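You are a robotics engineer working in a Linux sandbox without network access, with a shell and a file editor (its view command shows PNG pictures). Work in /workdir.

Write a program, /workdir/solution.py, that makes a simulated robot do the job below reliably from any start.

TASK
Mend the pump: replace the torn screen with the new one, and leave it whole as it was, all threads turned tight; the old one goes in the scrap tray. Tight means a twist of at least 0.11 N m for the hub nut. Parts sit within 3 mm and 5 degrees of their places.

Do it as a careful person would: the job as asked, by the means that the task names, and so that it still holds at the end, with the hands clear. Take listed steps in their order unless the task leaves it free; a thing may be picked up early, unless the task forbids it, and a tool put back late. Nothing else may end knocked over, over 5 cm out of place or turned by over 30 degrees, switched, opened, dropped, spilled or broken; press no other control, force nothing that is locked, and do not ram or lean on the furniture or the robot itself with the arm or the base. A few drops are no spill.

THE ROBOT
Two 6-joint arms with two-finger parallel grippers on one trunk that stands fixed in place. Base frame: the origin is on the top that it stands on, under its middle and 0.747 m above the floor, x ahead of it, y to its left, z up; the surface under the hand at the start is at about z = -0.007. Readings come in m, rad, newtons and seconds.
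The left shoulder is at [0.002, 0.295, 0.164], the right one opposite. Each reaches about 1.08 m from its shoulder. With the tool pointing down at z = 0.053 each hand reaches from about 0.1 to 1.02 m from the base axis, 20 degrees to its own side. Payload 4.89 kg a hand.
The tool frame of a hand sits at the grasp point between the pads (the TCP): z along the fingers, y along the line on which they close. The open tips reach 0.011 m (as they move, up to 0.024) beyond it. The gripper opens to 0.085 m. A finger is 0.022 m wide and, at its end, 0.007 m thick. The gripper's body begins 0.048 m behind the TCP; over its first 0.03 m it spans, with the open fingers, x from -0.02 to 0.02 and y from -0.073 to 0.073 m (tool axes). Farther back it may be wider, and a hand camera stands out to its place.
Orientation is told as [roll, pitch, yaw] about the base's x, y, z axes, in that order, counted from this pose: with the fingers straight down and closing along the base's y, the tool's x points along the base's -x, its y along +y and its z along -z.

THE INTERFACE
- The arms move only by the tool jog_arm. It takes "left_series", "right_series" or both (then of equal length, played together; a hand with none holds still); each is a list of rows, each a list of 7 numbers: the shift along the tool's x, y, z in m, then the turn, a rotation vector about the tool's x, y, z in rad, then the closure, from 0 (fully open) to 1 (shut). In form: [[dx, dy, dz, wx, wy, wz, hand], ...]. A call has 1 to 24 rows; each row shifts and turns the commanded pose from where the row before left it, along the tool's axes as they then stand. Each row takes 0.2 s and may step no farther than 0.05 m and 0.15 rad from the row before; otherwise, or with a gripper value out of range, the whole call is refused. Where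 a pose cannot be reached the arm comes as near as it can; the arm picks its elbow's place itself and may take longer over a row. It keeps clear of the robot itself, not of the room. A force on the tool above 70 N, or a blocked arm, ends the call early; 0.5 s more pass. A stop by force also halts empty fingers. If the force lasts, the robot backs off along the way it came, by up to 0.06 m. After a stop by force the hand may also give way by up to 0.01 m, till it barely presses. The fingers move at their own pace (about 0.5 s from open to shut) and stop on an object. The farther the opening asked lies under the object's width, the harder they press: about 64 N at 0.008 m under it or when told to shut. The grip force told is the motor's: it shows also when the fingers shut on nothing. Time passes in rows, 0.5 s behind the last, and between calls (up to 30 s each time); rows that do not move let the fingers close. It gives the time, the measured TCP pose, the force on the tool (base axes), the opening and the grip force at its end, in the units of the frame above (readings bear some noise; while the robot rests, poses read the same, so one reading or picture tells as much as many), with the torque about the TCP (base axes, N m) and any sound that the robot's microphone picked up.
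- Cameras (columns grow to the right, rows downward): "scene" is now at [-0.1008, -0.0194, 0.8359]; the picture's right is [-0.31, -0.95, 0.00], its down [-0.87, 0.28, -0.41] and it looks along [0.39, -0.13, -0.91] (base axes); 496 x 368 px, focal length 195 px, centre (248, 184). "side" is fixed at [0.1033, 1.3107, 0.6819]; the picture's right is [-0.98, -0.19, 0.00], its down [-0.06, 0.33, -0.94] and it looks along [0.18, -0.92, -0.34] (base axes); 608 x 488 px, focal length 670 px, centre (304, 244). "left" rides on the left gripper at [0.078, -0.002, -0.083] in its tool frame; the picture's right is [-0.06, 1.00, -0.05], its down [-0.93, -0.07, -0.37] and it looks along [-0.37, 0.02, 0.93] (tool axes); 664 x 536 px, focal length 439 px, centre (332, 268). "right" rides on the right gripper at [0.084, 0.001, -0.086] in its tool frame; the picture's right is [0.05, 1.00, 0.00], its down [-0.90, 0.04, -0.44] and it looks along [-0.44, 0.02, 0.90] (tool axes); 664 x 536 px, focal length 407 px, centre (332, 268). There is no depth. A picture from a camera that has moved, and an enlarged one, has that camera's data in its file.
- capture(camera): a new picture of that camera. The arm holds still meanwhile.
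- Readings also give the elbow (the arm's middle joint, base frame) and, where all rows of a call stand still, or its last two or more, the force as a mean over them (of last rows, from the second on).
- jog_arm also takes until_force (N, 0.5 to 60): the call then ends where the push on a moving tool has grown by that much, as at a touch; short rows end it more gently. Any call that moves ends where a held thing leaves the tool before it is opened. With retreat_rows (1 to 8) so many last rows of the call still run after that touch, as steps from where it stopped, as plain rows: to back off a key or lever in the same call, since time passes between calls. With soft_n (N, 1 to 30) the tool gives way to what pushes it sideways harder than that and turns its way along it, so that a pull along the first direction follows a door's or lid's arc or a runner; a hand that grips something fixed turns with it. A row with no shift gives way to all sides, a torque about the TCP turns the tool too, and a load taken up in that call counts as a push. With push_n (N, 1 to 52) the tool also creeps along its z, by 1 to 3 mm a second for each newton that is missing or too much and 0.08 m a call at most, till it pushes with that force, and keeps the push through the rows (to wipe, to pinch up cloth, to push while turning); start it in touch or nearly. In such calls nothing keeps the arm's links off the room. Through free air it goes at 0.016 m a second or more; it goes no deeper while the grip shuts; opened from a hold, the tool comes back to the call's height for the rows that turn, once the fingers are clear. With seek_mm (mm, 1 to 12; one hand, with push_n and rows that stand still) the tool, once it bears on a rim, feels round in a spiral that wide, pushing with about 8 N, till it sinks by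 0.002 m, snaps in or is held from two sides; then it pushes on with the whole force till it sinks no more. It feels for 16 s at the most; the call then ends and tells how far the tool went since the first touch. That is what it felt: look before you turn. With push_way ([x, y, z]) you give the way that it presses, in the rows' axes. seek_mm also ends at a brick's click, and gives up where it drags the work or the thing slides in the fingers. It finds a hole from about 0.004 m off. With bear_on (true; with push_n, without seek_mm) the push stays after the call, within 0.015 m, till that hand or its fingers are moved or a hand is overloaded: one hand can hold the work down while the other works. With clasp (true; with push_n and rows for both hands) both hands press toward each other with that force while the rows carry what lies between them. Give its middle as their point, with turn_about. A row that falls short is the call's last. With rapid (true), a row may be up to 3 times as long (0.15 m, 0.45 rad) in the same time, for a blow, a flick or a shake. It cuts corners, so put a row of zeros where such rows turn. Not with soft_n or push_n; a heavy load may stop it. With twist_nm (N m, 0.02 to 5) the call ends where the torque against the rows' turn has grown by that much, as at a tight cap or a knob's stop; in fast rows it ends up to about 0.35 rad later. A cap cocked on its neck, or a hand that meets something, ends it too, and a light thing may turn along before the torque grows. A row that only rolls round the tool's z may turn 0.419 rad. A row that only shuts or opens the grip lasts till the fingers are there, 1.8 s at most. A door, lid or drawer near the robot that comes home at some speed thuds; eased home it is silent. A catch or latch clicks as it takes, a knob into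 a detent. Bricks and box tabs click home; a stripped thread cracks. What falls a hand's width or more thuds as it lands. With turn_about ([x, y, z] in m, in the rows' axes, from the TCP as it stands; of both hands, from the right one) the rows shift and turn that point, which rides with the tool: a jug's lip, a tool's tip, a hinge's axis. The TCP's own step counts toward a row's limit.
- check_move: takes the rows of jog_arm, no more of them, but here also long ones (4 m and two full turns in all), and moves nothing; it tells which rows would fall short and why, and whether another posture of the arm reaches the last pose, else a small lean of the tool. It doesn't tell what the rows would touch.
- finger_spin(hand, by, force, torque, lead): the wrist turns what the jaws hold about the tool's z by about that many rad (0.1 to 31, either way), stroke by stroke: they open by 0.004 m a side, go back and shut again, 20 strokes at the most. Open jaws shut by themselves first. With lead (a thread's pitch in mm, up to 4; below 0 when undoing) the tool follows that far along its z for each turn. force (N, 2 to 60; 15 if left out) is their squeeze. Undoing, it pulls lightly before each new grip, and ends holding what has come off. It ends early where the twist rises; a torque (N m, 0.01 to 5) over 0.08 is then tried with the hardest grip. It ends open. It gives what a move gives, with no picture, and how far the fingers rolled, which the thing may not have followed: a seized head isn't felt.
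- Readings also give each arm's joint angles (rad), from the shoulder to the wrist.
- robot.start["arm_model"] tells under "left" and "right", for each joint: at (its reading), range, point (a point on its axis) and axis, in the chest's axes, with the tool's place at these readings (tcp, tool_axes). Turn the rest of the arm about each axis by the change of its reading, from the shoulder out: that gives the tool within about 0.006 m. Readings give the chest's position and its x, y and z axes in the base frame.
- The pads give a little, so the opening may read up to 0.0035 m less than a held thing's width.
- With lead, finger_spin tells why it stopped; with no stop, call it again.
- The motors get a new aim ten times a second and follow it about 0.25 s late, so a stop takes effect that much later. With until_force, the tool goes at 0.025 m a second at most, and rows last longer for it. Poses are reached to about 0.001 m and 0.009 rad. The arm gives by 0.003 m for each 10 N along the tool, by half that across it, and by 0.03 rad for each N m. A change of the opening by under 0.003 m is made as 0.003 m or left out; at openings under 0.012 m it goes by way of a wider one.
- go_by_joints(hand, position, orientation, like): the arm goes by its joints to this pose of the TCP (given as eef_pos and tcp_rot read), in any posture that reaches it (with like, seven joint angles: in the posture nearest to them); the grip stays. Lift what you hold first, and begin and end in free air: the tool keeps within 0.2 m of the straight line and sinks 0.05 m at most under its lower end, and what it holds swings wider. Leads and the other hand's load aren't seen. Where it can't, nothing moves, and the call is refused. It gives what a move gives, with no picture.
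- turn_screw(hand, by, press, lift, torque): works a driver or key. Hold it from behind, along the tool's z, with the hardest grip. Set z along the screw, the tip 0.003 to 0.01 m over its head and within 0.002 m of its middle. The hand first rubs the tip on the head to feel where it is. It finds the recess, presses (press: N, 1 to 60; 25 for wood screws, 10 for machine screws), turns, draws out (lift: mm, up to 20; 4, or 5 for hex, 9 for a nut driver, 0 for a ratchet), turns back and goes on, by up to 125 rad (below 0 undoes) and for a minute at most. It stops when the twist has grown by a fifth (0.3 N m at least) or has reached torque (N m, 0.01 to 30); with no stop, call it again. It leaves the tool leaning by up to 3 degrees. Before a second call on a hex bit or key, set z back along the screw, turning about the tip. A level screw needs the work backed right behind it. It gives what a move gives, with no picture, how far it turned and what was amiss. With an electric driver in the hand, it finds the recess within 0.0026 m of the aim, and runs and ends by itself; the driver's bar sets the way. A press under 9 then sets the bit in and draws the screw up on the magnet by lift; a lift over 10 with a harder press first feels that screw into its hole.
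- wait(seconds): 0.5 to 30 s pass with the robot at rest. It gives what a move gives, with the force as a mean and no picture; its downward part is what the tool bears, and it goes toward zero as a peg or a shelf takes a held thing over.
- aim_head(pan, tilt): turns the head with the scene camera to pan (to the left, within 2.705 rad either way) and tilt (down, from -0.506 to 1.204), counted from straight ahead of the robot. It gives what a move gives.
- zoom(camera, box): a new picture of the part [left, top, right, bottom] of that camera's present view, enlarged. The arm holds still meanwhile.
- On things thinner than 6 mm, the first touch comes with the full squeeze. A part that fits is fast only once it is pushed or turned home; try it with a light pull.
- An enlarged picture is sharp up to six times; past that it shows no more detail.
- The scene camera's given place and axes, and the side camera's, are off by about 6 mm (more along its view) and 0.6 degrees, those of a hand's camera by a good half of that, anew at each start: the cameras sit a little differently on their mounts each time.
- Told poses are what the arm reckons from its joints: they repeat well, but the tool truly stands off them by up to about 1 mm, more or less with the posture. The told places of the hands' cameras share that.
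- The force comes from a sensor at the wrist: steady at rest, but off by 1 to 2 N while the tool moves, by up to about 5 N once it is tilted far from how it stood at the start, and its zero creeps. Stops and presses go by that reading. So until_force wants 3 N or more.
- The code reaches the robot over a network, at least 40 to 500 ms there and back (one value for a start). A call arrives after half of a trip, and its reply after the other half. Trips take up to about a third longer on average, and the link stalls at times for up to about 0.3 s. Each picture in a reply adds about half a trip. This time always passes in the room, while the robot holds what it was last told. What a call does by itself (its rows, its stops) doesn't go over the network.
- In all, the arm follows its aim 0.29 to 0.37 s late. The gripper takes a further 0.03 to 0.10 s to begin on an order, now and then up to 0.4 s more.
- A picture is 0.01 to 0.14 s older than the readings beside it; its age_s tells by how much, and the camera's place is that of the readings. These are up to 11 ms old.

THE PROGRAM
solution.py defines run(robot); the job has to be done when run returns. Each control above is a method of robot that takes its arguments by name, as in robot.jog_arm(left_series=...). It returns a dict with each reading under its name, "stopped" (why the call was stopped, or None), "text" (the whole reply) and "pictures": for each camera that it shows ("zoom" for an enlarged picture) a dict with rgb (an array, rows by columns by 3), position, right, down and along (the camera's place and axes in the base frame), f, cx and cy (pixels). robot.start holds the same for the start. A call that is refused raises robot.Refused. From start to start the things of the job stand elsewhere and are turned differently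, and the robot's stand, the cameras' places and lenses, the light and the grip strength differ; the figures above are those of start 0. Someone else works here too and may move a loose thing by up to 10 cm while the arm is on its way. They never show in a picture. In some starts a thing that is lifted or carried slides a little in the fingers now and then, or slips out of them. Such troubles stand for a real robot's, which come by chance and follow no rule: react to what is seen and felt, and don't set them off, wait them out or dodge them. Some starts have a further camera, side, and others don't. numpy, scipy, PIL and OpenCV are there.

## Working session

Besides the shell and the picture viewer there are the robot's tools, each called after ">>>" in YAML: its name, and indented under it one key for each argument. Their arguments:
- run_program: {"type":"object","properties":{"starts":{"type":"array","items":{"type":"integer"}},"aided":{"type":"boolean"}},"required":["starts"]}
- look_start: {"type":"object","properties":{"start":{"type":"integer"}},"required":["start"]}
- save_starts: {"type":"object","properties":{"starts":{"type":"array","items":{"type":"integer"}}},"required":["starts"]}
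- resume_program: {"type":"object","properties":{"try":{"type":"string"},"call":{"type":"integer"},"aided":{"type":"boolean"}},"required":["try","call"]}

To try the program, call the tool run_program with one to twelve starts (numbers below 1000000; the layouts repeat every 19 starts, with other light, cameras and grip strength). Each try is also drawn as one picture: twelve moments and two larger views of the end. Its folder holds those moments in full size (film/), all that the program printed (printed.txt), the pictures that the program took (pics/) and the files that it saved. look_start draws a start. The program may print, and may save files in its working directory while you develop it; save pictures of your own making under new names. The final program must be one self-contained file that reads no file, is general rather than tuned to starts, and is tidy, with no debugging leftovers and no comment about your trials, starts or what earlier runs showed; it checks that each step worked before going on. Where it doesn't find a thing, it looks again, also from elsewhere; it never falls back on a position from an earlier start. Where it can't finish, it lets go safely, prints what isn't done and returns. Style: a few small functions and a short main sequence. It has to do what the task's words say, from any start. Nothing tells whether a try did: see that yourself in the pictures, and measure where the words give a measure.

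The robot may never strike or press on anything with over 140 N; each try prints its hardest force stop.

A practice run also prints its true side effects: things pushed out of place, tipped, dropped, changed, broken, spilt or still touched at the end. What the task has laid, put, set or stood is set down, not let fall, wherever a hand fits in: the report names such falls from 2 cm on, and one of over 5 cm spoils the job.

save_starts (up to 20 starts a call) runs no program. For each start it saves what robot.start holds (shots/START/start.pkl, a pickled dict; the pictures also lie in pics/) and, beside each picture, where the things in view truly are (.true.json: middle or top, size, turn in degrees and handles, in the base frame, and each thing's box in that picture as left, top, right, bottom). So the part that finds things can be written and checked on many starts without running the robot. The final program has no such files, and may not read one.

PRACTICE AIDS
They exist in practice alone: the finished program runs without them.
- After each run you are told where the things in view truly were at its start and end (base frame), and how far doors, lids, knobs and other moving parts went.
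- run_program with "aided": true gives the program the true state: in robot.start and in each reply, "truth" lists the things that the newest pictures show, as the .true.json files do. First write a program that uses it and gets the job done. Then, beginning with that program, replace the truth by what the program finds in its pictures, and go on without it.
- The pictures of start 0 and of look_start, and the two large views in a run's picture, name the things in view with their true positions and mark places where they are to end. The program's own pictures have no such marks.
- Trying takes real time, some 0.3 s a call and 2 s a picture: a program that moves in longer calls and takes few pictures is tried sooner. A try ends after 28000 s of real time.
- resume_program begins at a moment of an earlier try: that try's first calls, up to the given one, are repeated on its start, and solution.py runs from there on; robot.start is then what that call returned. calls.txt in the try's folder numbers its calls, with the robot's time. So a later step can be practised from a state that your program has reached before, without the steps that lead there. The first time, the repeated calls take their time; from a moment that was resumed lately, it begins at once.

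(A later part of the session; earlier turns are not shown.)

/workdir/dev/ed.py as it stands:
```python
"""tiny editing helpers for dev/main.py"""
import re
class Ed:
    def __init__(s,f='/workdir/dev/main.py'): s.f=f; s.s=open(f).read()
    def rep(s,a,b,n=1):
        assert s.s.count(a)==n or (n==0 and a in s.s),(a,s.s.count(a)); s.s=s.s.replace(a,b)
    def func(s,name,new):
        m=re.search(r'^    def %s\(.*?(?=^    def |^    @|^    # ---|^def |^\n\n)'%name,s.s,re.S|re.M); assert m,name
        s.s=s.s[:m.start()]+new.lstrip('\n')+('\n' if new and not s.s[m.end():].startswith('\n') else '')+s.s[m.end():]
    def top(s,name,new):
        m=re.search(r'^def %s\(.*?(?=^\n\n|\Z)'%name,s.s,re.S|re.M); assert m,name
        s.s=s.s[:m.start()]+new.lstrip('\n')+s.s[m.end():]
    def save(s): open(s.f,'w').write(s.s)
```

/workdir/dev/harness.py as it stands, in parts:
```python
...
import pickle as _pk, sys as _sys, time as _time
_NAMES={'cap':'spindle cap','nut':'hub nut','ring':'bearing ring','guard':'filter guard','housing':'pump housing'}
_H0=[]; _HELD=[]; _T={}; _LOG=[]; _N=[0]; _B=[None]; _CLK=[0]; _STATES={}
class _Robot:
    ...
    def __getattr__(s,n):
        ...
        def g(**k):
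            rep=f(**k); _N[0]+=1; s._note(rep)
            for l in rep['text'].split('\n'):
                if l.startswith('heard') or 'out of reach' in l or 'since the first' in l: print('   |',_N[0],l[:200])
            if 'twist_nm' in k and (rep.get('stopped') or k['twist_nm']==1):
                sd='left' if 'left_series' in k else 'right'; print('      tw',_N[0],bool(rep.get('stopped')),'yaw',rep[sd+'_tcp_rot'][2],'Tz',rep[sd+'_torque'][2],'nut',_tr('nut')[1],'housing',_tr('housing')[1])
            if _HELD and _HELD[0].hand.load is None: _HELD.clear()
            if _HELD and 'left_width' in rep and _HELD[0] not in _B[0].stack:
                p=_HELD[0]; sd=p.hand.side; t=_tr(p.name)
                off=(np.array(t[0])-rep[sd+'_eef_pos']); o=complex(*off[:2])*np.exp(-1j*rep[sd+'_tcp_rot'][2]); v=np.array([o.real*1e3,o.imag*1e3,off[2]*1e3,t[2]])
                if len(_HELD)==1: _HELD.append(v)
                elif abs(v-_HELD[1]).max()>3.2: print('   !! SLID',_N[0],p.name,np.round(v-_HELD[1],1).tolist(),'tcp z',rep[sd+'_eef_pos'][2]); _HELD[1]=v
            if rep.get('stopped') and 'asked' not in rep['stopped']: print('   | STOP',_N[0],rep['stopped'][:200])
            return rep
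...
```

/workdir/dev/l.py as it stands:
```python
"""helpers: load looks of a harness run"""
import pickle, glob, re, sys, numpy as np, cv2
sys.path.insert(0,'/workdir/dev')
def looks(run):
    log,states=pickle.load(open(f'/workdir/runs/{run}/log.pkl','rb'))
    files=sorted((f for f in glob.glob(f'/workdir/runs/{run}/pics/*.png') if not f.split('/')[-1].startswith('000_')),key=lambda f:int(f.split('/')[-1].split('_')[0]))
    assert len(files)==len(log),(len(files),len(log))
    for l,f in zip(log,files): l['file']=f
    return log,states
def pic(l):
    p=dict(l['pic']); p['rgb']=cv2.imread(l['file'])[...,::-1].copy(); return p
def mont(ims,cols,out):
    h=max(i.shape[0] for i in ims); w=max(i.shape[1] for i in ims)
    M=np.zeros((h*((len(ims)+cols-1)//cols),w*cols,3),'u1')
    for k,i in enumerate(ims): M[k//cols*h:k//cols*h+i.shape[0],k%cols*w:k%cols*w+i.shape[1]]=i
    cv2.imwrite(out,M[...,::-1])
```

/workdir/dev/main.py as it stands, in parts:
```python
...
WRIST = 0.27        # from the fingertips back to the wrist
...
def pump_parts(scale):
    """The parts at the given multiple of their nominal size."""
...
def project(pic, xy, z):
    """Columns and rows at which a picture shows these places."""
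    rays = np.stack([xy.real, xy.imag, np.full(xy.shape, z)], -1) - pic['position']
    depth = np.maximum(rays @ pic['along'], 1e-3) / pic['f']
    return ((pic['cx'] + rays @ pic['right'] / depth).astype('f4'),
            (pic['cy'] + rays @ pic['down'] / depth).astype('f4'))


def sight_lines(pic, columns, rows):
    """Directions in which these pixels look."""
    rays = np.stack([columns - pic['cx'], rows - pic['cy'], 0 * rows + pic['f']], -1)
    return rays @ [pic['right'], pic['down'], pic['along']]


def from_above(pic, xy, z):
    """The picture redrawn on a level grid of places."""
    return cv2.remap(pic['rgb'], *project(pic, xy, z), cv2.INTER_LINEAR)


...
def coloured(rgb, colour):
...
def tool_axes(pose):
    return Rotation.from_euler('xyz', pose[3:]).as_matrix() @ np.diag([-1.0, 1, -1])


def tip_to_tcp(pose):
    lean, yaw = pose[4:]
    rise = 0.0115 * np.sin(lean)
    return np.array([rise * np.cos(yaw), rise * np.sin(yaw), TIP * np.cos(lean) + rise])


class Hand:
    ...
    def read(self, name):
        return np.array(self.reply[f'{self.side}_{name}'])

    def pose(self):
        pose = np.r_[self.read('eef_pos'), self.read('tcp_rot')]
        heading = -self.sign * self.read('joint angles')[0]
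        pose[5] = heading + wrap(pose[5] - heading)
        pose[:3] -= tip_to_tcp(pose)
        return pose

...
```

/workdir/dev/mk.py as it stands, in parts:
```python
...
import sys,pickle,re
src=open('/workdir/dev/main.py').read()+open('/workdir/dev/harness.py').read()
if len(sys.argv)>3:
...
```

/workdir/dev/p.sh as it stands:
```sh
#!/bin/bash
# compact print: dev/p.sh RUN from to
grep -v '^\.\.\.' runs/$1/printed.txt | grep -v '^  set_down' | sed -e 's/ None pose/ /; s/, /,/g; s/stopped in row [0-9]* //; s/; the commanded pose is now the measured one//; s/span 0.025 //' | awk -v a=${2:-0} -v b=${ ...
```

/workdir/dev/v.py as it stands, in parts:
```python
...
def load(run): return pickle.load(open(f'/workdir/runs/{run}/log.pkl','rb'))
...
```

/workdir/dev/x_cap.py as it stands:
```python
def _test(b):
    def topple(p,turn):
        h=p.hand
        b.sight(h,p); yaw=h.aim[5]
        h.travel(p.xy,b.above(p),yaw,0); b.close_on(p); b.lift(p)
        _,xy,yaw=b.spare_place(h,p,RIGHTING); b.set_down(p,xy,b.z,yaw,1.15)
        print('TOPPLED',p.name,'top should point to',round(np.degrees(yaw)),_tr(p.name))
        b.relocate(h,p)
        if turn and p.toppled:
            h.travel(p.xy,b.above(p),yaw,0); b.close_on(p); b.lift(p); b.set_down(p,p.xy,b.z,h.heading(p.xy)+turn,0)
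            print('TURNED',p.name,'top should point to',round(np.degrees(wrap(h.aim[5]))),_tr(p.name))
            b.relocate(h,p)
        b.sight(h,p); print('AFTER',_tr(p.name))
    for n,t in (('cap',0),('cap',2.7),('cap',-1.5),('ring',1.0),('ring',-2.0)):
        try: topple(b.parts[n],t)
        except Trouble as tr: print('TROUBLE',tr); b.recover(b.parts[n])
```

View /workdir/m.png

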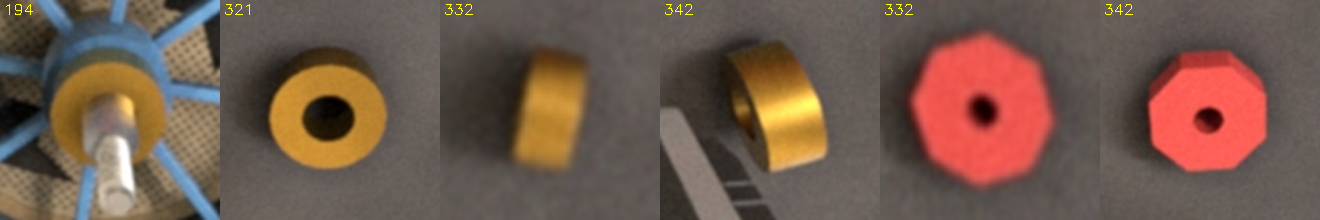

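```bash
cd /workdir && head -c 3500 runs/031_start43/printed.txt; python3 - <<'EOF'
import sys; sys.path.insert(0,'/workdir/dev')
s=open('/workdir/dev/l.py').read().replace("    assert len(files)==len(log),(len(files),len(log))\n","    files=files[len(files)-len(log):]\n"); open('/workdir/dev/l.py','w').write(s)
from l import *
import main as M
log,_=looks('030_start43')
ims=[]
for l in log:
    if l['n'] in (330,335,352,314):
        p=pic(l); t=l['truth']['spindle cap']; c,r=M.project(p,np.array(complex(*t['centre'][:2])),t['centre'][2]); c,r=int(c),int(r)
        k=20 if l['n'] in(330,352) else 50
        im=p['rgb'][r-k:r+k,c-k:c+k]; ims.append(cv2.resize(im,(250,250),interpolation=cv2.INTER_NEAREST))
        m=M.coloured(p['rgb'],'yellow')[r-k:r+k,c-k:c+k]; ims.append(cv2.resize(im*m[...,None],(250,250),interpolation=cv2.INTER_NEAREST))
        print(l['n'],t)
mont(ims,4,'/workdir/m.png')
EOF
```

```text
aim [ 0.439  0.419  0.545 -0.002  0.077  0.915] [-0.389 -0.117  0.     1.058  0.874  1.531  0.525] [0.017  0.3952 0.5862] [-0.7 -0.5 -0.7]
stance (np.float64(-0.32163969220681665), np.float64(0.55))
10
every row is in reach
clock: 548.4
left_eef_pos: [0.4459, 0.3642, 0.3368]
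left_tcp_rot: [0.0, 0.55, -0.316]
left_contact_force: [0.5, -1.8, -0.3]
left_torque: [0.26, 0.04, -0.09]
left_width: 0.0852
left_grasp_force: 0.1
left_joint angles: [-0.077, 0.044, 0.0, 1.517, 1.045, 1.772, -0.34]
left_elbow: [0.079, 0.4141, 0.5889]
right_eef_pos: [0.4413, -0.2693, 0.5249]
right_tcp_rot: [-0.007, 0.101, 0.004]
right_contact_force: [0.2, 0.2, 0.5]
right_torque: [-0.02, 0.02, -0.02]
right_width: 0.0852
right_grasp_force: 0.0
right_joint angles: [0.045, -0.075, 0.0, 1.145, 0.97, 1.573, 0.04]
right_elbow: [0.0279, -0.4141, 0.588]
left joints allow a turn about the tool's z of: [2.618, -3.316]
chest position: [-0.0001, -0.0001, 0.1641]
chest axes: [[1.0, -0.0001, 0.0], [0.0001, 1.0, 0.0], [0.0, 0.0, 1.0]]
head pan, tilt: [0.155, 1.171]
hardest press of base, trunk or arm so far: 100 N
stops so far: 3
FINAL housing moved 0.0 mm 0 deg; cap(508,-145.9,31,0) nut(284,-128.3,-131,0) spray arm(380,-108.7,-59,0) ring(201,-95.3,-10,0) guard(1,0.0,0,0) new screen(1,0.6,130,0)
END t 548.4
                                                                                                                                                                                                                                                                                                                                                                                                                                                                                                                                                                                                                                                                                                                                                                                                                                                                                                                                                                                                                                                                                                                                                                                                                                                                                                                                                                                                                                                   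                                                                                                                                                                                                                                                                                                                                                                                                                                                                                                                                                                                                                                                                                                                                                                                                                                                        314 {'name': 'spindle cap', 'centre': [0.5, 0.61, 0.008], 'size': [0.021, 0.021, 0.02], 'yaw': 1.0, 'tilt': 0, 'foot_top_z': [-0.002, 0.018]}
330 {'name': 'spindle cap', 'centre': [0.443, 0.37, 0.008], 'size': [0.021, 0.021, 0.02], 'yaw': -16.0, 'tilt': 90, 'foot_top_z': [-0.004, 0.021]}
335 {'name': 'spindle cap', 'centre': [0.443, 0.37, 0.008], 'size': [0.021, 0.021, 0.02], 'yaw': -16.0, 'tilt': 90, 'foot_top_z': [-0.004, 0.021]}
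352 {'name': 'spindle cap', 'centre': [0.438, 0.367, 0.008], 'size': [0.021, 0.021, 0.02], 'yaw': -108.0, 'tilt': 90, 'foot_top_z': [-0.006, 0.023]}
```

View /workdir/m.png

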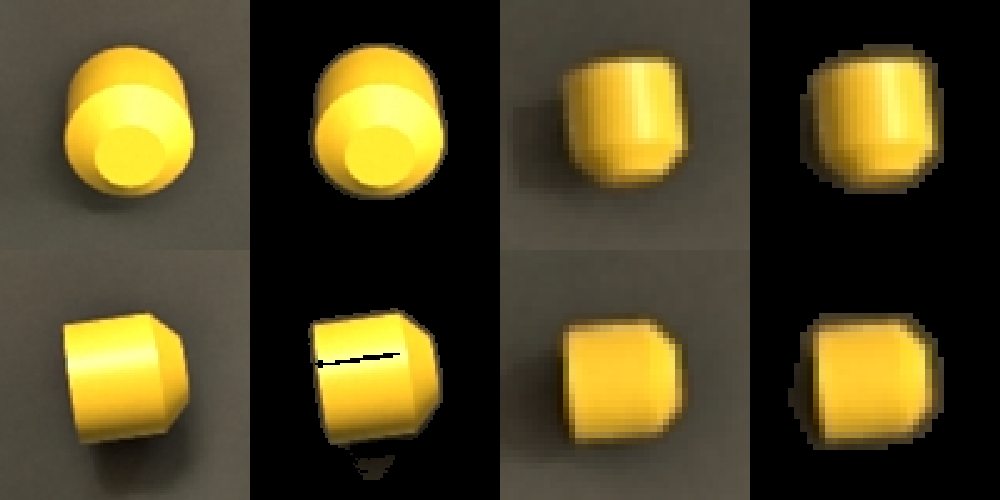

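```bash
cd /workdir && python3 - <<'EOF'
s=open('dev/harness.py').read()
s=s.replace("""                if l.startswith('heard') or""","""                if l.startswith('hardest press') and l not in _PRESS: _PRESS.append(l); print('   !! PRESS',_N[0],l,[(sd,rep.get(sd+'_eef_pos'),rep.get(sd+'_tcp_rot'),rep.get(sd+'_joint angles')) for sd in('left','right')])
                if l.startswith('heard') or""").replace("_H0=[];","_PRESS=[]; _H0=[];")
open('dev/harness.py','w').write(s)
EOF
sed -i "s/for n,t in (('cap',0).*/for n,t in (('cap',0),):/" dev/x_cap.py; python3 dev/mk.py 027_start43 308 1 dev/x_cap.py; sed -n '305,334p' runs/031_start43/calls.txt | tr '\n' ';'; echo; sed -n '305,334p' runs/030_start43/calls.txt | tr '\n' ';'; grep -rl "hardest press" runs/*/printed.txt; ls runs/030_start43
```

```text
305 509.0 s jog_arm;306 509.9 s jog_arm;307 511.0 s jog_arm;308 511.1 s capture;309 512.3 s jog_arm;310 517.1 s jog_arm;311 519.9 s jog_arm;312 520.8 s jog_arm;313 521.9 s jog_arm;314 522.0 s capture;315 523.0 s jog_arm;316 523.9 s jog_arm;317 525.0 s jog_arm;318 527.7 s jog_arm;319 528.8 s jog_arm;320 531.0 s jog_arm;321 533.3 s jog_arm;322 535.0 s jog_arm;323 535.9 s jog_arm;324 537.9 s jog_arm;325 539.0 s jog_arm;326 540.3 s jog_arm;327 542.4 s jog_arm;328 544.1 s jog_arm;329 545.4 s jog_arm;330 545.5 s capture;331 545.7 s check_move;332 548.4 s jog_arm;
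305 509.0 s jog_arm;306 509.9 s jog_arm;307 511.0 s jog_arm;308 511.1 s capture;309 512.3 s jog_arm;310 517.1 s jog_arm;311 519.9 s jog_arm;312 520.8 s jog_arm;313 521.9 s jog_arm;314 522.0 s capture;315 523.0 s jog_arm;316 523.9 s jog_arm;317 525.0 s jog_arm;318 527.7 s jog_arm;319 528.8 s jog_arm;320 532.1 s jog_arm;321 535.1 s jog_arm;322 537.2 s jog_arm;323 538.1 s jog_arm;324 541.1 s jog_arm;325 542.2 s jog_arm;326 543.5 s jog_arm;327 545.5 s jog_arm;328 547.2 s jog_arm;329 548.5 s jog_arm;330 548.6 s capture;331 551.6 s jog_arm;332 553.7 s jog_arm;333 555.6 s jog_arm;334 556.7 s jog_arm;runs/031_start43/printed.txt
calls.txt
film
film.png
log.pkl
pics
printed.txt
solution.py
```

>>> resume_program:
  try: "027_start43"
  call: 308
  aided: true

```text
start 43: the program ran to its end; ended at 549 s after 22 calls; force stops 0; side effects: none; picture: runs/032_start43/film.png
truly, at the start (base frame, m): pump housing middle [0.289, 0.062, 0.076], turned -82.0 degrees; new screen middle [0.262, 0.293, 0.007], turned 145.0 degrees; filter guard middle [0.288, 0.062, 0.084], turned -82.0 degrees; spray arm middle [0.288, 0.062, 0.116], turned -82.0 degrees; hub nut middle [0.288, 0.062, 0.134], turned 9.0 degrees; spindle cap middle [0.288, 0.062, 0.154], turned -82.0 degrees; torn screen middle [0.288, 0.062, 0.066], turned -82.0 degrees; scrap tray top [0.181, -0.212, 0.002], turned -90.0 degrees; soda can middle [0.562, 0.424, 0.059], turned 76.0 degrees; leaflet middle [0.526, 0.04, 0.125], turned -80.0 degrees; instant noodle cup middle [0.39, -0.455, 0.048], turned 178.0 degrees; honey jar middle [0.322, 0.483, 0.046], turned 118.0 degrees
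truly, at the end (base frame, m): pump housing middle [0.289, 0.062, 0.076], turned -82.0 degrees; new screen middle [0.288, 0.061, 0.066], turned 48.0 degrees; filter guard middle [0.288, 0.061, 0.084], turned -82.0 degrees; bearing ring middle [0.351, -0.129, 0.005], turned -92.0 degrees; spray arm middle [0.37, -0.309, 0.008], turned -141.0 degrees; hub nut middle [0.369, -0.21, 0.005], turned 147.0 degrees; spindle cap middle [0.44, 0.37, 0.009], turned -6.0 degrees; torn screen middle [0.184, -0.215, 0.011], turned 6.0 degrees; scrap tray top [0.181, -0.212, 0.002], turned -90.0 degrees; soda can middle [0.562, 0.424, 0.059], turned 76.0 degrees; honey jar middle [0.322, 0.483, 0.046], turned 118.0 degrees
```

```bash
cd /workdir && dev/p.sh 032_start43 0 999 420 | grep -v '^ *$'
```

```text
     match 314 cap score 0.66 (0.5005,0.6103) err mm (0.5+0.3j) dz 0.3
    feel 317  left False pose [0.5005,0.6105,-0.0,-0.005,0.002,0.407] F [0.0,0.2,-0.1] Tz 0.02 w 0.0372 0.0 
  close_on 318 cap left  [0.5006,0.6105,0.0002,-0.005,0.002,0.407] F [-0.3,0.3,0.7] Tz 0.02 w 0.0207 58.6 ([0.5,0.61,0.008],1.0,0,-0.002)
  lift 319 cap left  [0.4993,0.6109,0.3101,-0.005,0.002,0.407] F [-0.4,0.0,-0.9] Tz 0.0 w 0.0207 59.0 ([0.499,0.611,0.318],1.0,0,0.308)
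  spare_place 319 cap left cost 1.21 (0.4400,0.3700) 1.27
   !! SLID 320 cap [-13.5,0.5,9.7,66.0] tcp z 0.3303
    feel 323  left True pose [0.4398,0.3695,-0.0021,-0.005,1.15,1.272] F [-2.8,0.7,-1.7] Tz 0.48 w 0.0207 59.0 
   !! SLID 324 cap [4.3,-0.3,-2.7,19.0] tcp z 0.018
  let_go 325 cap left  [0.4395,0.3694,0.0476,-0.005,1.148,1.272] F [-3.0,0.9,-2.9] Tz 0.48 w 0.0367 0.0 ([0.44,0.37,0.009],-6.0,85,-0.006)
TOPPLED cap top should point to 73 ([0.44,0.37,0.009],-6.0,85,-0.006)
     match 329 cap span 0.17 score 0.57 (0.4372,0.3653) err mm (-2.8-4.7j) dz 4.3
     sil 329 cap 1.51 (0.4399,0.3659) lying -112
  search 329 cap left True (0.4372,0.3653) toppled 0 ([0.44,0.37,0.009],-6.0,85,-0.006)
   !! PRESS 330 hardest press of base,trunk or arm so far: 31 N [('left',[0.4607,0.4114,0.3524],[-0.005,0.564,0.291],[-0.316,0.075,0.0,1.438,0.949,1.578,-0.021]),('right',[0.4412,-0.2697,0.5247],[-0.005,0.101,0.004],[0.044,-0.075,0.0,1.145,0.97,1.573,0.04])]
   | STOP 330 (left hand): the arm was blocked (hand on something outside)
TROUBLE (left hand): the arm was blocked (hand on something outside)
FINAL housing moved 0.0 mm 0 deg; cap(343,-149.9,76,85) nut(284,-128.3,-131,0) spray arm(380,-108.7,-59,0) ring(201,-95.3,-10,0) guard(1,0.0,0,0) new screen(1,0.6,130,0)
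END t 548.5
```

```bash
cd /workdir && cat > dev/t_sil.py <<'EOF'
import sys,glob,pickle,os; sys.path.insert(0,'/workdir/dev')
from l import *
import main as M
NAMES={'cap':'spindle cap','nut':'hub nut','ring':'bearing ring'}
if not os.path.exists('/workdir/dev/silcases.pkl'):
    cases=[]
    for run in ['029_start43','030_start43','032_start43']+[d.split('/')[-1] for d in glob.glob('/workdir/runs/027_*')+glob.glob('/workdir/runs/022_*')]:
        try: log,_=looks(run)
        except Exception as e: print(run,e); continue
        for l in log:
            T=l['truth']
            if 'pump housing' not in T: continue
            sc=T['pump housing']['size'][2]/0.154; z=T['pump housing']['foot_top_z'][0]
            for n,N in NAMES.items():
                t=T.get(N)
                if not t or t['centre'][2]>z+0.02: continue
                if not any(m[0]==n for m in l.get('m',[])) and not l['pose'][2]>0.3: continue
                c,r=M.project(l['pic'],np.array(complex(*t['centre'][:2])),t['centre'][2])
                if 30<c<630 and 30<r<380: cases.append((run,l['n'],n,sc,z,t,dict(pic=l['pic'],file=l['file']),l['pose'][2]))
    pickle.dump(cases,open('/workdir/dev/silcases.pkl','wb'))
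cases=pickle.load(open('/workdir/dev/silcases.pkl','rb'))
def sil(pic, part, patches):
    ways = np.exp(2j * np.pi * np.arange(48) / 48)
    radii, heights = part.circles.T[..., None]
    along = (heights - heights.max() / 2 + 1j * radii * ways.real).ravel() * ways[:, None]
    for outline in cv2.findContours(patches.astype('u1'), cv2.RETR_EXTERNAL, cv2.CHAIN_APPROX_SIMPLE)[0]:
        if cv2.contourArea(outline) > 60:
            rays = M.sight_lines(pic, *outline[:, 0].T)
            slant = (rays[:, 0] + 1j * rays[:, 1]) / -rays[:, 2]
            seen = complex(*pic['position'][:2]) + slant * (pic['position'][2] - part.z - part.radius)
            shapes = np.vstack([(radii * ways + slant.mean() * (heights - part.radius)).ravel(),
                                along + slant.mean() * (radii * ways.imag).ravel()])
            gaps = (seen[:, None] / ways).real.max(0) - (shapes[..., None] / ways).real.max(1)
            places = 2 * (gaps * ways).mean(1)
            gaps -= (places[:, None] / ways).real
            misfits = gaps.std(1) + 0.3 * abs(gaps.mean(1))
            best = misfits.argmin()
            yield misfits[0]*1e3, misfits[1:].min()*1e3, places[best], np.degrees(np.angle(ways[misfits[1:].argmin()]))
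def m0(rgb,c): return M.coloured(rgb,c)
def mk(k):
    def f(rgb,c):
        v=cv2.blur(rgb,(3,3)); ch=np.ptp(v,axis=-1)
        return M.coloured(rgb,c)&(ch>k*cv2.dilate(ch,np.ones((7,7))))&(ch>25)
    return f
res={}
for run,n,name,sc,z,t,l,h in cases:
    p=pic(l); part=M.pump_parts(sc)[name]; part.z=z; o=[]
    for mn,mf in (('0',m0),('.3',mk(.3)),('.45',mk(.45))):
        fs=list(sil(p,part,mf(p['rgb'],part.colour)))
        f=[f for f in fs if abs(f[2]-complex(*t['centre'][:2]))<0.008]
        f=min(f,key=lambda f:min(f[:2])) if f else (9,9,0,0)
        o.append('%.2f/%.2f@%d'%(f[0],f[1],f[3]))
        res.setdefault((name,mn,45<t['tilt']<135,h>0.25),[]).append(f[:2])
    if 45<t['tilt']<135: print(run,n,name,'h %.2f'%h,t['yaw'],*o)
for k in sorted(res):
    v=np.array(res[k]); v=v[v[:,0]<9]
    if not k[2]: print(k,len(res[k]),len(v),'upright misfit',np.percentile(v[:,0],[50,90,100]).round(2),'called lying',(v[:,1]<np.minimum(v[:,0],1.4)).sum())
EOF
python3 dev/t_sil.py
```

```text
029_start43 430 nut h 0.35 -176.0 2.84/1.12@90 3.00/0.78@-82 3.32/1.02@-82
029_start43 434 nut h 0.06 -176.0 2.49/0.83@97 2.52/0.82@97 2.61/0.90@-82
029_start43 438 nut h 0.35 -176.0 2.80/1.11@90 2.95/0.71@97 3.32/1.02@-82
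029_start43 441 nut h 0.06 -176.0 2.49/0.81@97 2.53/0.82@-82 2.66/0.95@-82
029_start43 444 nut h 0.35 -176.0 2.85/0.99@-90 2.96/0.78@90 3.36/1.04@-82
029_start43 448 nut h 0.08 -176.0 2.63/1.35@-90 3.10/0.84@-90 3.24/0.95@90
029_start43 451 nut h 0.35 -176.0 2.90/1.07@90 3.07/0.99@-82 3.37/1.33@-82
030_start43 330 cap h 0.35 -16.0 1.65/1.41@-22 1.15/0.70@74 0.88/0.50@74
030_start43 335 cap h 0.06 -16.0 1.32/0.70@74 1.26/0.55@74 1.17/0.41@74
030_start43 352 cap h 0.35 -108.0 1.95/1.52@157 1.22/0.78@164 0.94/0.62@157
030_start43 391 ring h 0.35 -16.0 2.71/0.58@-105 2.85/0.79@74 3.19/1.39@74
030_start43 408 ring h 0.35 133.0 2.77/0.60@45 2.93/0.65@-135 2.57/3.40@52
030_start43 412 ring h 0.08 133.0 3.10/0.53@-135 3.09/0.52@-135 3.26/0.58@-135
032_start43 329 cap h 0.35 -6.0 1.64/1.51@-112 1.05/0.84@74 0.73/0.48@74
027_start43 332 ring h 0.35 -130.0 2.51/1.03@142 2.80/0.86@142 3.12/1.20@142
027_start43 342 ring h 0.06 -130.0 2.43/0.52@-37 2.63/0.69@-37 2.73/0.65@-37
('cap', '.3', False, np.False_) 26 26 upright misfit [0.4  0.44 0.54] called lying 1
('cap', '.3', False, np.True_) 8 8 upright misfit [0.54 0.64 0.64] called lying 1
('cap', '.45', False, np.False_) 26 26 upright misfit [0.31 0.36 0.46] called lying 0
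('cap', '.45', False, np.True_) 8 8 upright misfit [0.36 0.52 0.65] called lying 0
('cap', '0', False, np.False_) 26 26 upright misfit [0.55 0.61 0.68] called lying 18
('cap', '0', False, np.True_) 8 8 upright misfit [0.87 1.12 1.14] called lying 2
('nut', '.3', False, np.False_) 25 25 upright misfit [0.82 1.   1.19] called lying 0
('nut', '.3', False, np.True_) 15 15 upright misfit [0.64 0.71 0.75] called lying 0
('nut', '.45', False, np.False_) 25 25 upright misfit [0.9  1.03 1.2 ] called lying 0
('nut', '.45', False, np.True_) 15 15 upright misfit [0.54 0.89 1.01] called lying 0
('nut', '0', False, np.False_) 25 25 upright misfit [0.77 1.06 1.77] called lying 0
('nut', '0', False, np.True_) 15 15 upright misfit [0.95 1.12 1.18] called lying 0
('ring', '.3', False, np.False_) 36 36 upright misfit [0.83 1.04 4.85] called lying 0
('ring', '.3', False, np.True_) 14 14 upright misfit [0.73 1.03 1.12] called lying 2
('ring', '.45', False, np.False_) 36 36 upright misfit [0.84 1.54 4.85] called lying 4
('ring', '.45', False, np.True_) 14 14 upright misfit [0.9  1.73 2.03] called lying 2
('ring', '0', False, np.False_) 36 36 upright misfit [0.67 0.83 2.07] called lying 2
('ring', '0', False, np.True_) 14 14 upright misfit [0.75 0.94 0.95] called lying 0
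```

```bash
cd /workdir && sed -i "s/(('0',m0),('.3',mk(.3)),('.45',mk(.45)))/(('.25',mk(.25)),('.3',mk(.3)),('.35',mk(.35)))/; s/    if 45<t\['tilt'\]<135: print/    if 45<t['tilt']<135 or f[1]<f[0]*1.15 or f[0]>1.3: print(t['tilt'],end=' '); print/; s/&(ch>25)//" dev/t_sil.py && python3 dev/t_sil.py
```

```text
90 029_start43 430 nut h 0.35 -176.0 2.99/1.09@-82 3.07/0.85@-82 3.15/0.79@-82
90 029_start43 434 nut h 0.06 -176.0 2.44/0.75@97 2.52/0.82@97 2.56/0.86@-82
90 029_start43 438 nut h 0.35 -176.0 3.02/1.13@-82 2.95/0.72@-82 3.00/0.80@97
90 029_start43 441 nut h 0.06 -176.0 2.53/0.87@97 2.53/0.82@-82 2.55/0.84@-82
90 029_start43 444 nut h 0.35 -176.0 2.84/0.89@90 2.96/0.78@90 3.13/0.90@-82
90 029_start43 448 nut h 0.08 -176.0 2.57/1.35@90 3.05/0.82@90 3.13/0.83@90
90 029_start43 451 nut h 0.35 -176.0 2.94/1.02@90 3.09/0.99@-82 3.32/1.16@90
90 030_start43 330 cap h 0.35 -16.0 1.29/0.97@74 1.15/0.70@74 0.94/0.68@74
90 030_start43 335 cap h 0.06 -16.0 1.28/0.60@74 1.24/0.58@74 1.27/0.45@74
90 030_start43 352 cap h 0.35 -108.0 1.33/0.89@164 1.22/0.78@164 1.06/0.68@157
90 030_start43 391 ring h 0.35 -16.0 2.79/0.68@74 2.84/0.80@74 2.98/0.86@-105
90 030_start43 408 ring h 0.35 133.0 2.77/0.60@45 2.87/0.66@-135 2.44/3.02@45
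90 030_start43 412 ring h 0.08 133.0 3.10/0.53@-135 3.13/0.53@-135 3.22/0.55@-135
85 032_start43 329 cap h 0.35 -6.0 1.32/0.97@74 1.05/0.84@74 1.02/0.72@74
90 027_start43 332 ring h 0.35 -130.0 2.67/0.96@-45 2.80/0.86@142 2.85/0.89@-37
90 027_start43 342 ring h 0.06 -130.0 2.45/0.52@142 2.46/0.54@-37 2.46/0.60@-37
0 027_start39 329 ring h 0.07 162.0 2.37/1.67@-37 2.45/1.70@142 2.50/1.71@-45
0 027_start36 240 cap h 0.35 -45.0 0.77/0.83@-135 0.64/0.67@-127 0.55/0.58@-127
0 027_start36 267 cap h 0.35 -45.0 0.88/0.70@-135 0.64/0.63@-127 0.68/0.52@-135
0 022_start29 485 cap h 0.06 -6.0 0.58/0.42@172 0.54/0.41@172 0.51/0.45@172
0 022_start20 341 ring h 0.07 157.0 2.06/1.34@-37 2.04/1.36@149 2.13/1.32@-37
('cap', '.25', False, np.False_) 26 26 upright misfit [0.44 0.47 0.58] called lying 1
('cap', '.25', False, np.True_) 8 8 upright misfit [0.7  0.8  0.88] called lying 1
('cap', '.3', False, np.False_) 26 26 upright misfit [0.4  0.46 0.54] called lying 1
('cap', '.3', False, np.True_) 8 8 upright misfit [0.58 0.67 0.74] called lying 1
('cap', '.35', False, np.False_) 26 26 upright misfit [0.36 0.43 0.51] called lying 1
('cap', '.35', False, np.True_) 8 8 upright misfit [0.56 0.69 0.71] called lying 1
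('nut', '.25', False, np.False_) 25 25 upright misfit [0.78 0.94 1.12] called lying 0
('nut', '.25', False, np.True_) 15 15 upright misfit [0.68 0.78 0.83] called lying 0
('nut', '.3', False, np.False_) 25 25 upright misfit [0.82 0.94 1.12] called lying 0
('nut', '.3', False, np.True_) 15 15 upright misfit [0.63 0.7  0.75] called lying 0
('nut', '.35', False, np.False_) 25 25 upright misfit [0.82 0.97 1.11] called lying 0
('nut', '.35', False, np.True_) 15 15 upright misfit [0.59 0.69 0.82] called lying 0
('ring', '.25', False, np.False_) 36 36 upright misfit [0.68 0.8  2.37] called lying 1
('ring', '.25', False, np.True_) 14 14 upright misfit [0.64 0.77 0.79] called lying 0
('ring', '.3', False, np.False_) 36 36 upright misfit [0.68 0.8  2.45] called lying 1
('ring', '.3', False, np.True_) 14 14 upright misfit [0.68 0.84 0.86] called lying 0
('ring', '.35', False, np.False_) 36 36 upright misfit [0.68 0.79 2.5 ] called lying 1
('ring', '.35', False, np.True_) 14 14 upright misfit [0.65 0.95 0.97] called lying 0
```

```bash
cd /workdir && python3 - <<'EOF'
import sys; sys.path.insert(0,'dev')
from ed import Ed
e=Ed()
e.rep("fits = [(0.00045 / score, xy, 0)] if score > 0.3 else []","fits = [(0.0012, xy, 0)] if score > 0.3 else []")
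e.rep("if fit[0] < 0.0015 and","if fit[0] <= 0.0012 and")
e.rep("""    patches = coloured(pic['rgb'], part.colour).astype('u1')
    for outline in cv2.findContours(patches, cv2.RETR_EXTERNAL, cv2.CHAIN_APPROX_SIMPLE)[0]:""",
"""    chroma = np.ptp(cv2.blur(pic['rgb'], (3, 3)), axis=-1)
    for outline in outlines(coloured(pic['rgb'], part.colour) & (chroma > 0.3 * ndimage.maximum_filter(chroma, 7))):""")
e.rep("""    shape = coloured(from_above(pic, places, z + 0.02), 'orange').astype('u1')
    found = [(1.0, 0j)]
    for outline in cv2.findContours(shape, cv2.RETR_EXTERNAL, cv2.CHAIN_APPROX_SIMPLE)[0]:""",
"""    found = [(1.0, 0j)]
    for outline in outlines(coloured(from_above(pic, places, z + 0.02), 'orange')):""")
e.rep("""def circle_votes(""","""def outlines(mask):
    return cv2.findContours(mask.astype('u1'), cv2.RETR_EXTERNAL, cv2.CHAIN_APPROX_SIMPLE)[0]


def circle_votes(""")
e.rep("""LEAN = 0.55 ""","""AHEAD = 0.53        # on its way the wrist swings no farther ahead, as there may be a wall
LEAN = 0.55 """)
e.rep("""class Hand:""","""def tip_to_wrist(lean, yaw):
    return WRIST * np.sin(lean) * np.exp(1j * yaw)


class Hand:""")
e.func('rows_to','''
    def path(self, goal, count):
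        """Poses from here to a goal, on an arc round the arm's base."""
        poses = np.linspace(self.aim, goal, count + 1)
        start, end = poses[[0, -1], :2] @ [1, 1j] - self.base
        xy = self.base + np.exp(np.linspace(np.log(start), np.log(end), count + 1))
        ahead = (xy + tip_to_wrist(*poses.T[4:])).real
        xy -= np.maximum(ahead - max(ahead[0], ahead[-1], AHEAD), 0)
        return np.c_[xy.real, xy.imag, poses[:, 2:]]

    def rows_to(self, goal, step, turn):
        """Rows that lead to a pose, none of them longer than the given step and turn."""
        change = goal - self.aim
        length = 100 * np.linalg.norm(np.diff(self.path(goal, 100)[:, :3], axis=0), axis=1).max()
        if change[:5].any() or goal[4]:
            turn = min(turn, 0.14)
        count = int(max(length / step, np.linalg.norm(change[3:]) / turn)) + 1
        frames = [(pose[:3] + tip_to_tcp(pose), tool_axes(pose)) for pose in self.path(goal, count)]
        return [np.r_[axes.T @ (there - here), Rotation.from_matrix(axes.T @ next_axes).as_rotvec()].round(9)
                for (here, axes), (there, next_axes) in zip(frames, frames[1:])]
''')
e.rep("complex(x, y) + WRIST * np.sin(lean) / 2 * np.exp(1j * yaw)","complex(x, y) + tip_to_wrist(lean, yaw) / 2")
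e.rep("xy + WRIST * np.sin(lean) * way, xy","xy + tip_to_wrist(lean, yaw), xy")
e.save()
EOF
sed -i "s/for n,t in (('cap',0).*/for n,t in (('cap',0),('cap',2.7),('cap',-1.5)):/" dev/x_cap.py; python3 dev/mk.py 027_start43 308 1 dev/x_cap.py
```

```text
(no output)
```

>>> resume_program:
  try: "027_start43"
  call: 308
  aided: true

```text
start 43: the program ran to its end; ended at 794 s after 159 calls; force stops 0; side effects: none; picture: runs/033_start43/film.png
truly, at the start (base frame, m): pump housing middle [0.289, 0.062, 0.076], turned -82.0 degrees; new screen middle [0.262, 0.293, 0.007], turned 145.0 degrees; filter guard middle [0.288, 0.062, 0.084], turned -82.0 degrees; spray arm middle [0.288, 0.062, 0.116], turned -82.0 degrees; hub nut middle [0.288, 0.062, 0.134], turned 9.0 degrees; spindle cap middle [0.288, 0.062, 0.154], turned -82.0 degrees; torn screen middle [0.288, 0.062, 0.066], turned -82.0 degrees; scrap tray top [0.181, -0.212, 0.002], turned -90.0 degrees; soda can middle [0.562, 0.424, 0.059], turned 76.0 degrees; leaflet middle [0.526, 0.04, 0.125], turned -80.0 degrees; instant noodle cup middle [0.39, -0.455, 0.048], turned 178.0 degrees; honey jar middle [0.322, 0.483, 0.046], turned 118.0 degrees
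truly, at the end (base frame, m): pump housing middle [0.289, 0.062, 0.076], turned -82.0 degrees; new screen middle [0.288, 0.061, 0.066], turned 48.0 degrees; filter guard middle [0.288, 0.061, 0.084], turned -82.0 degrees; bearing ring middle [0.351, -0.129, 0.005], turned -92.0 degrees; spray arm middle [0.37, -0.309, 0.008], turned -141.0 degrees; hub nut middle [0.369, -0.21, 0.005], turned 147.0 degrees; spindle cap middle [0.438, 0.374, 0.008], turned 129.0 degrees; torn screen middle [0.184, -0.215, 0.011], turned 6.0 degrees; scrap tray top [0.181, -0.212, 0.002], turned -90.0 degrees; soda can middle [0.562, 0.424, 0.059], turned 76.0 degrees; honey jar middle [0.322, 0.483, 0.046], turned 118.0 degrees; leaflet middle [0.526, 0.04, 0.125], turned -80.0 degrees
```

```bash
cd /workdir && dev/p.sh 033_start43 308 999 250 | grep -E 'sil|search|TOPPLED|TURNED|AFTER|TROUBLE|STOP|PRESS|Error|line'
```

```text
TOPPLED cap top should point to 73 ([0.442,0.373,0.008],-17.0,90,-0.004)
     sil 328 cap 0.88 (0.4426,0.3716) lying 74
  search 328 cap left True (0.4426,0.3716) toppled 75 ([0.442,0.373,0.008],-17.0,90,-0.004)
     sil 331 cap 0.57 (0.4409,0.3731) lying 74
  search 331 cap left True (0.4409,0.3731) toppled 75 ([0.442,0.373,0.008],-17.0,90,-0.004)
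AFTER ([0.439,0.37,0.008],-115.0,0,-0.002)
TOPPLED cap top should point to 73 ([0.448,0.374,0.008],-16.0,90,-0.006)
     sil 369 cap 0.80 (0.4491,0.3727) lying 74
  search 369 cap left True (0.4491,0.3727) toppled 75 ([0.448,0.374,0.008],-16.0,90,-0.006)
TURNED cap top should point to 168 ([0.449,0.373,0.008],78.0,90,-0.006)
     sil 383 cap 0.64 (0.4493,0.3743) lying 164
  search 383 cap left True (0.4493,0.3743) toppled 165 ([0.449,0.373,0.008],78.0,90,-0.006)
     sil 388 cap 0.52 (0.4487,0.3735) lying 164
  search 388 cap left True (0.4487,0.3735) toppled 165 ([0.449,0.373,0.008],78.0,90,-0.006)
AFTER ([0.444,0.377,0.008],-161.0,0,-0.002)
TOPPLED cap top should point to 73 ([0.441,0.371,0.008],-18.0,90,-0.006)
     sil 430 cap 0.87 (0.4425,0.3700) lying 74
  search 430 cap left True (0.4425,0.3700) toppled 75 ([0.441,0.371,0.008],-18.0,90,-0.006)
TURNED cap top should point to -73 ([0.442,0.369,0.008],-164.0,90,-0.006)
     sil 446 cap 0.74 (0.4416,0.3692) lying -75
  search 446 cap left True (0.4416,0.3692) toppled -75 ([0.442,0.369,0.008],-164.0,90,-0.006)
     sil 450 cap 0.50 (0.4416,0.3686) lying -75
  search 450 cap left True (0.4416,0.3686) toppled -75 ([0.442,0.369,0.008],-164.0,90,-0.006)
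AFTER ([0.438,0.374,0.008],129.0,0,-0.002)
```

```bash
cd /workdir && cp dev/main.py dev/main_034.py && python3 dev/mk.py && ls runs | tail -3
```

```text
031_start43
032_start43
033_start43
```

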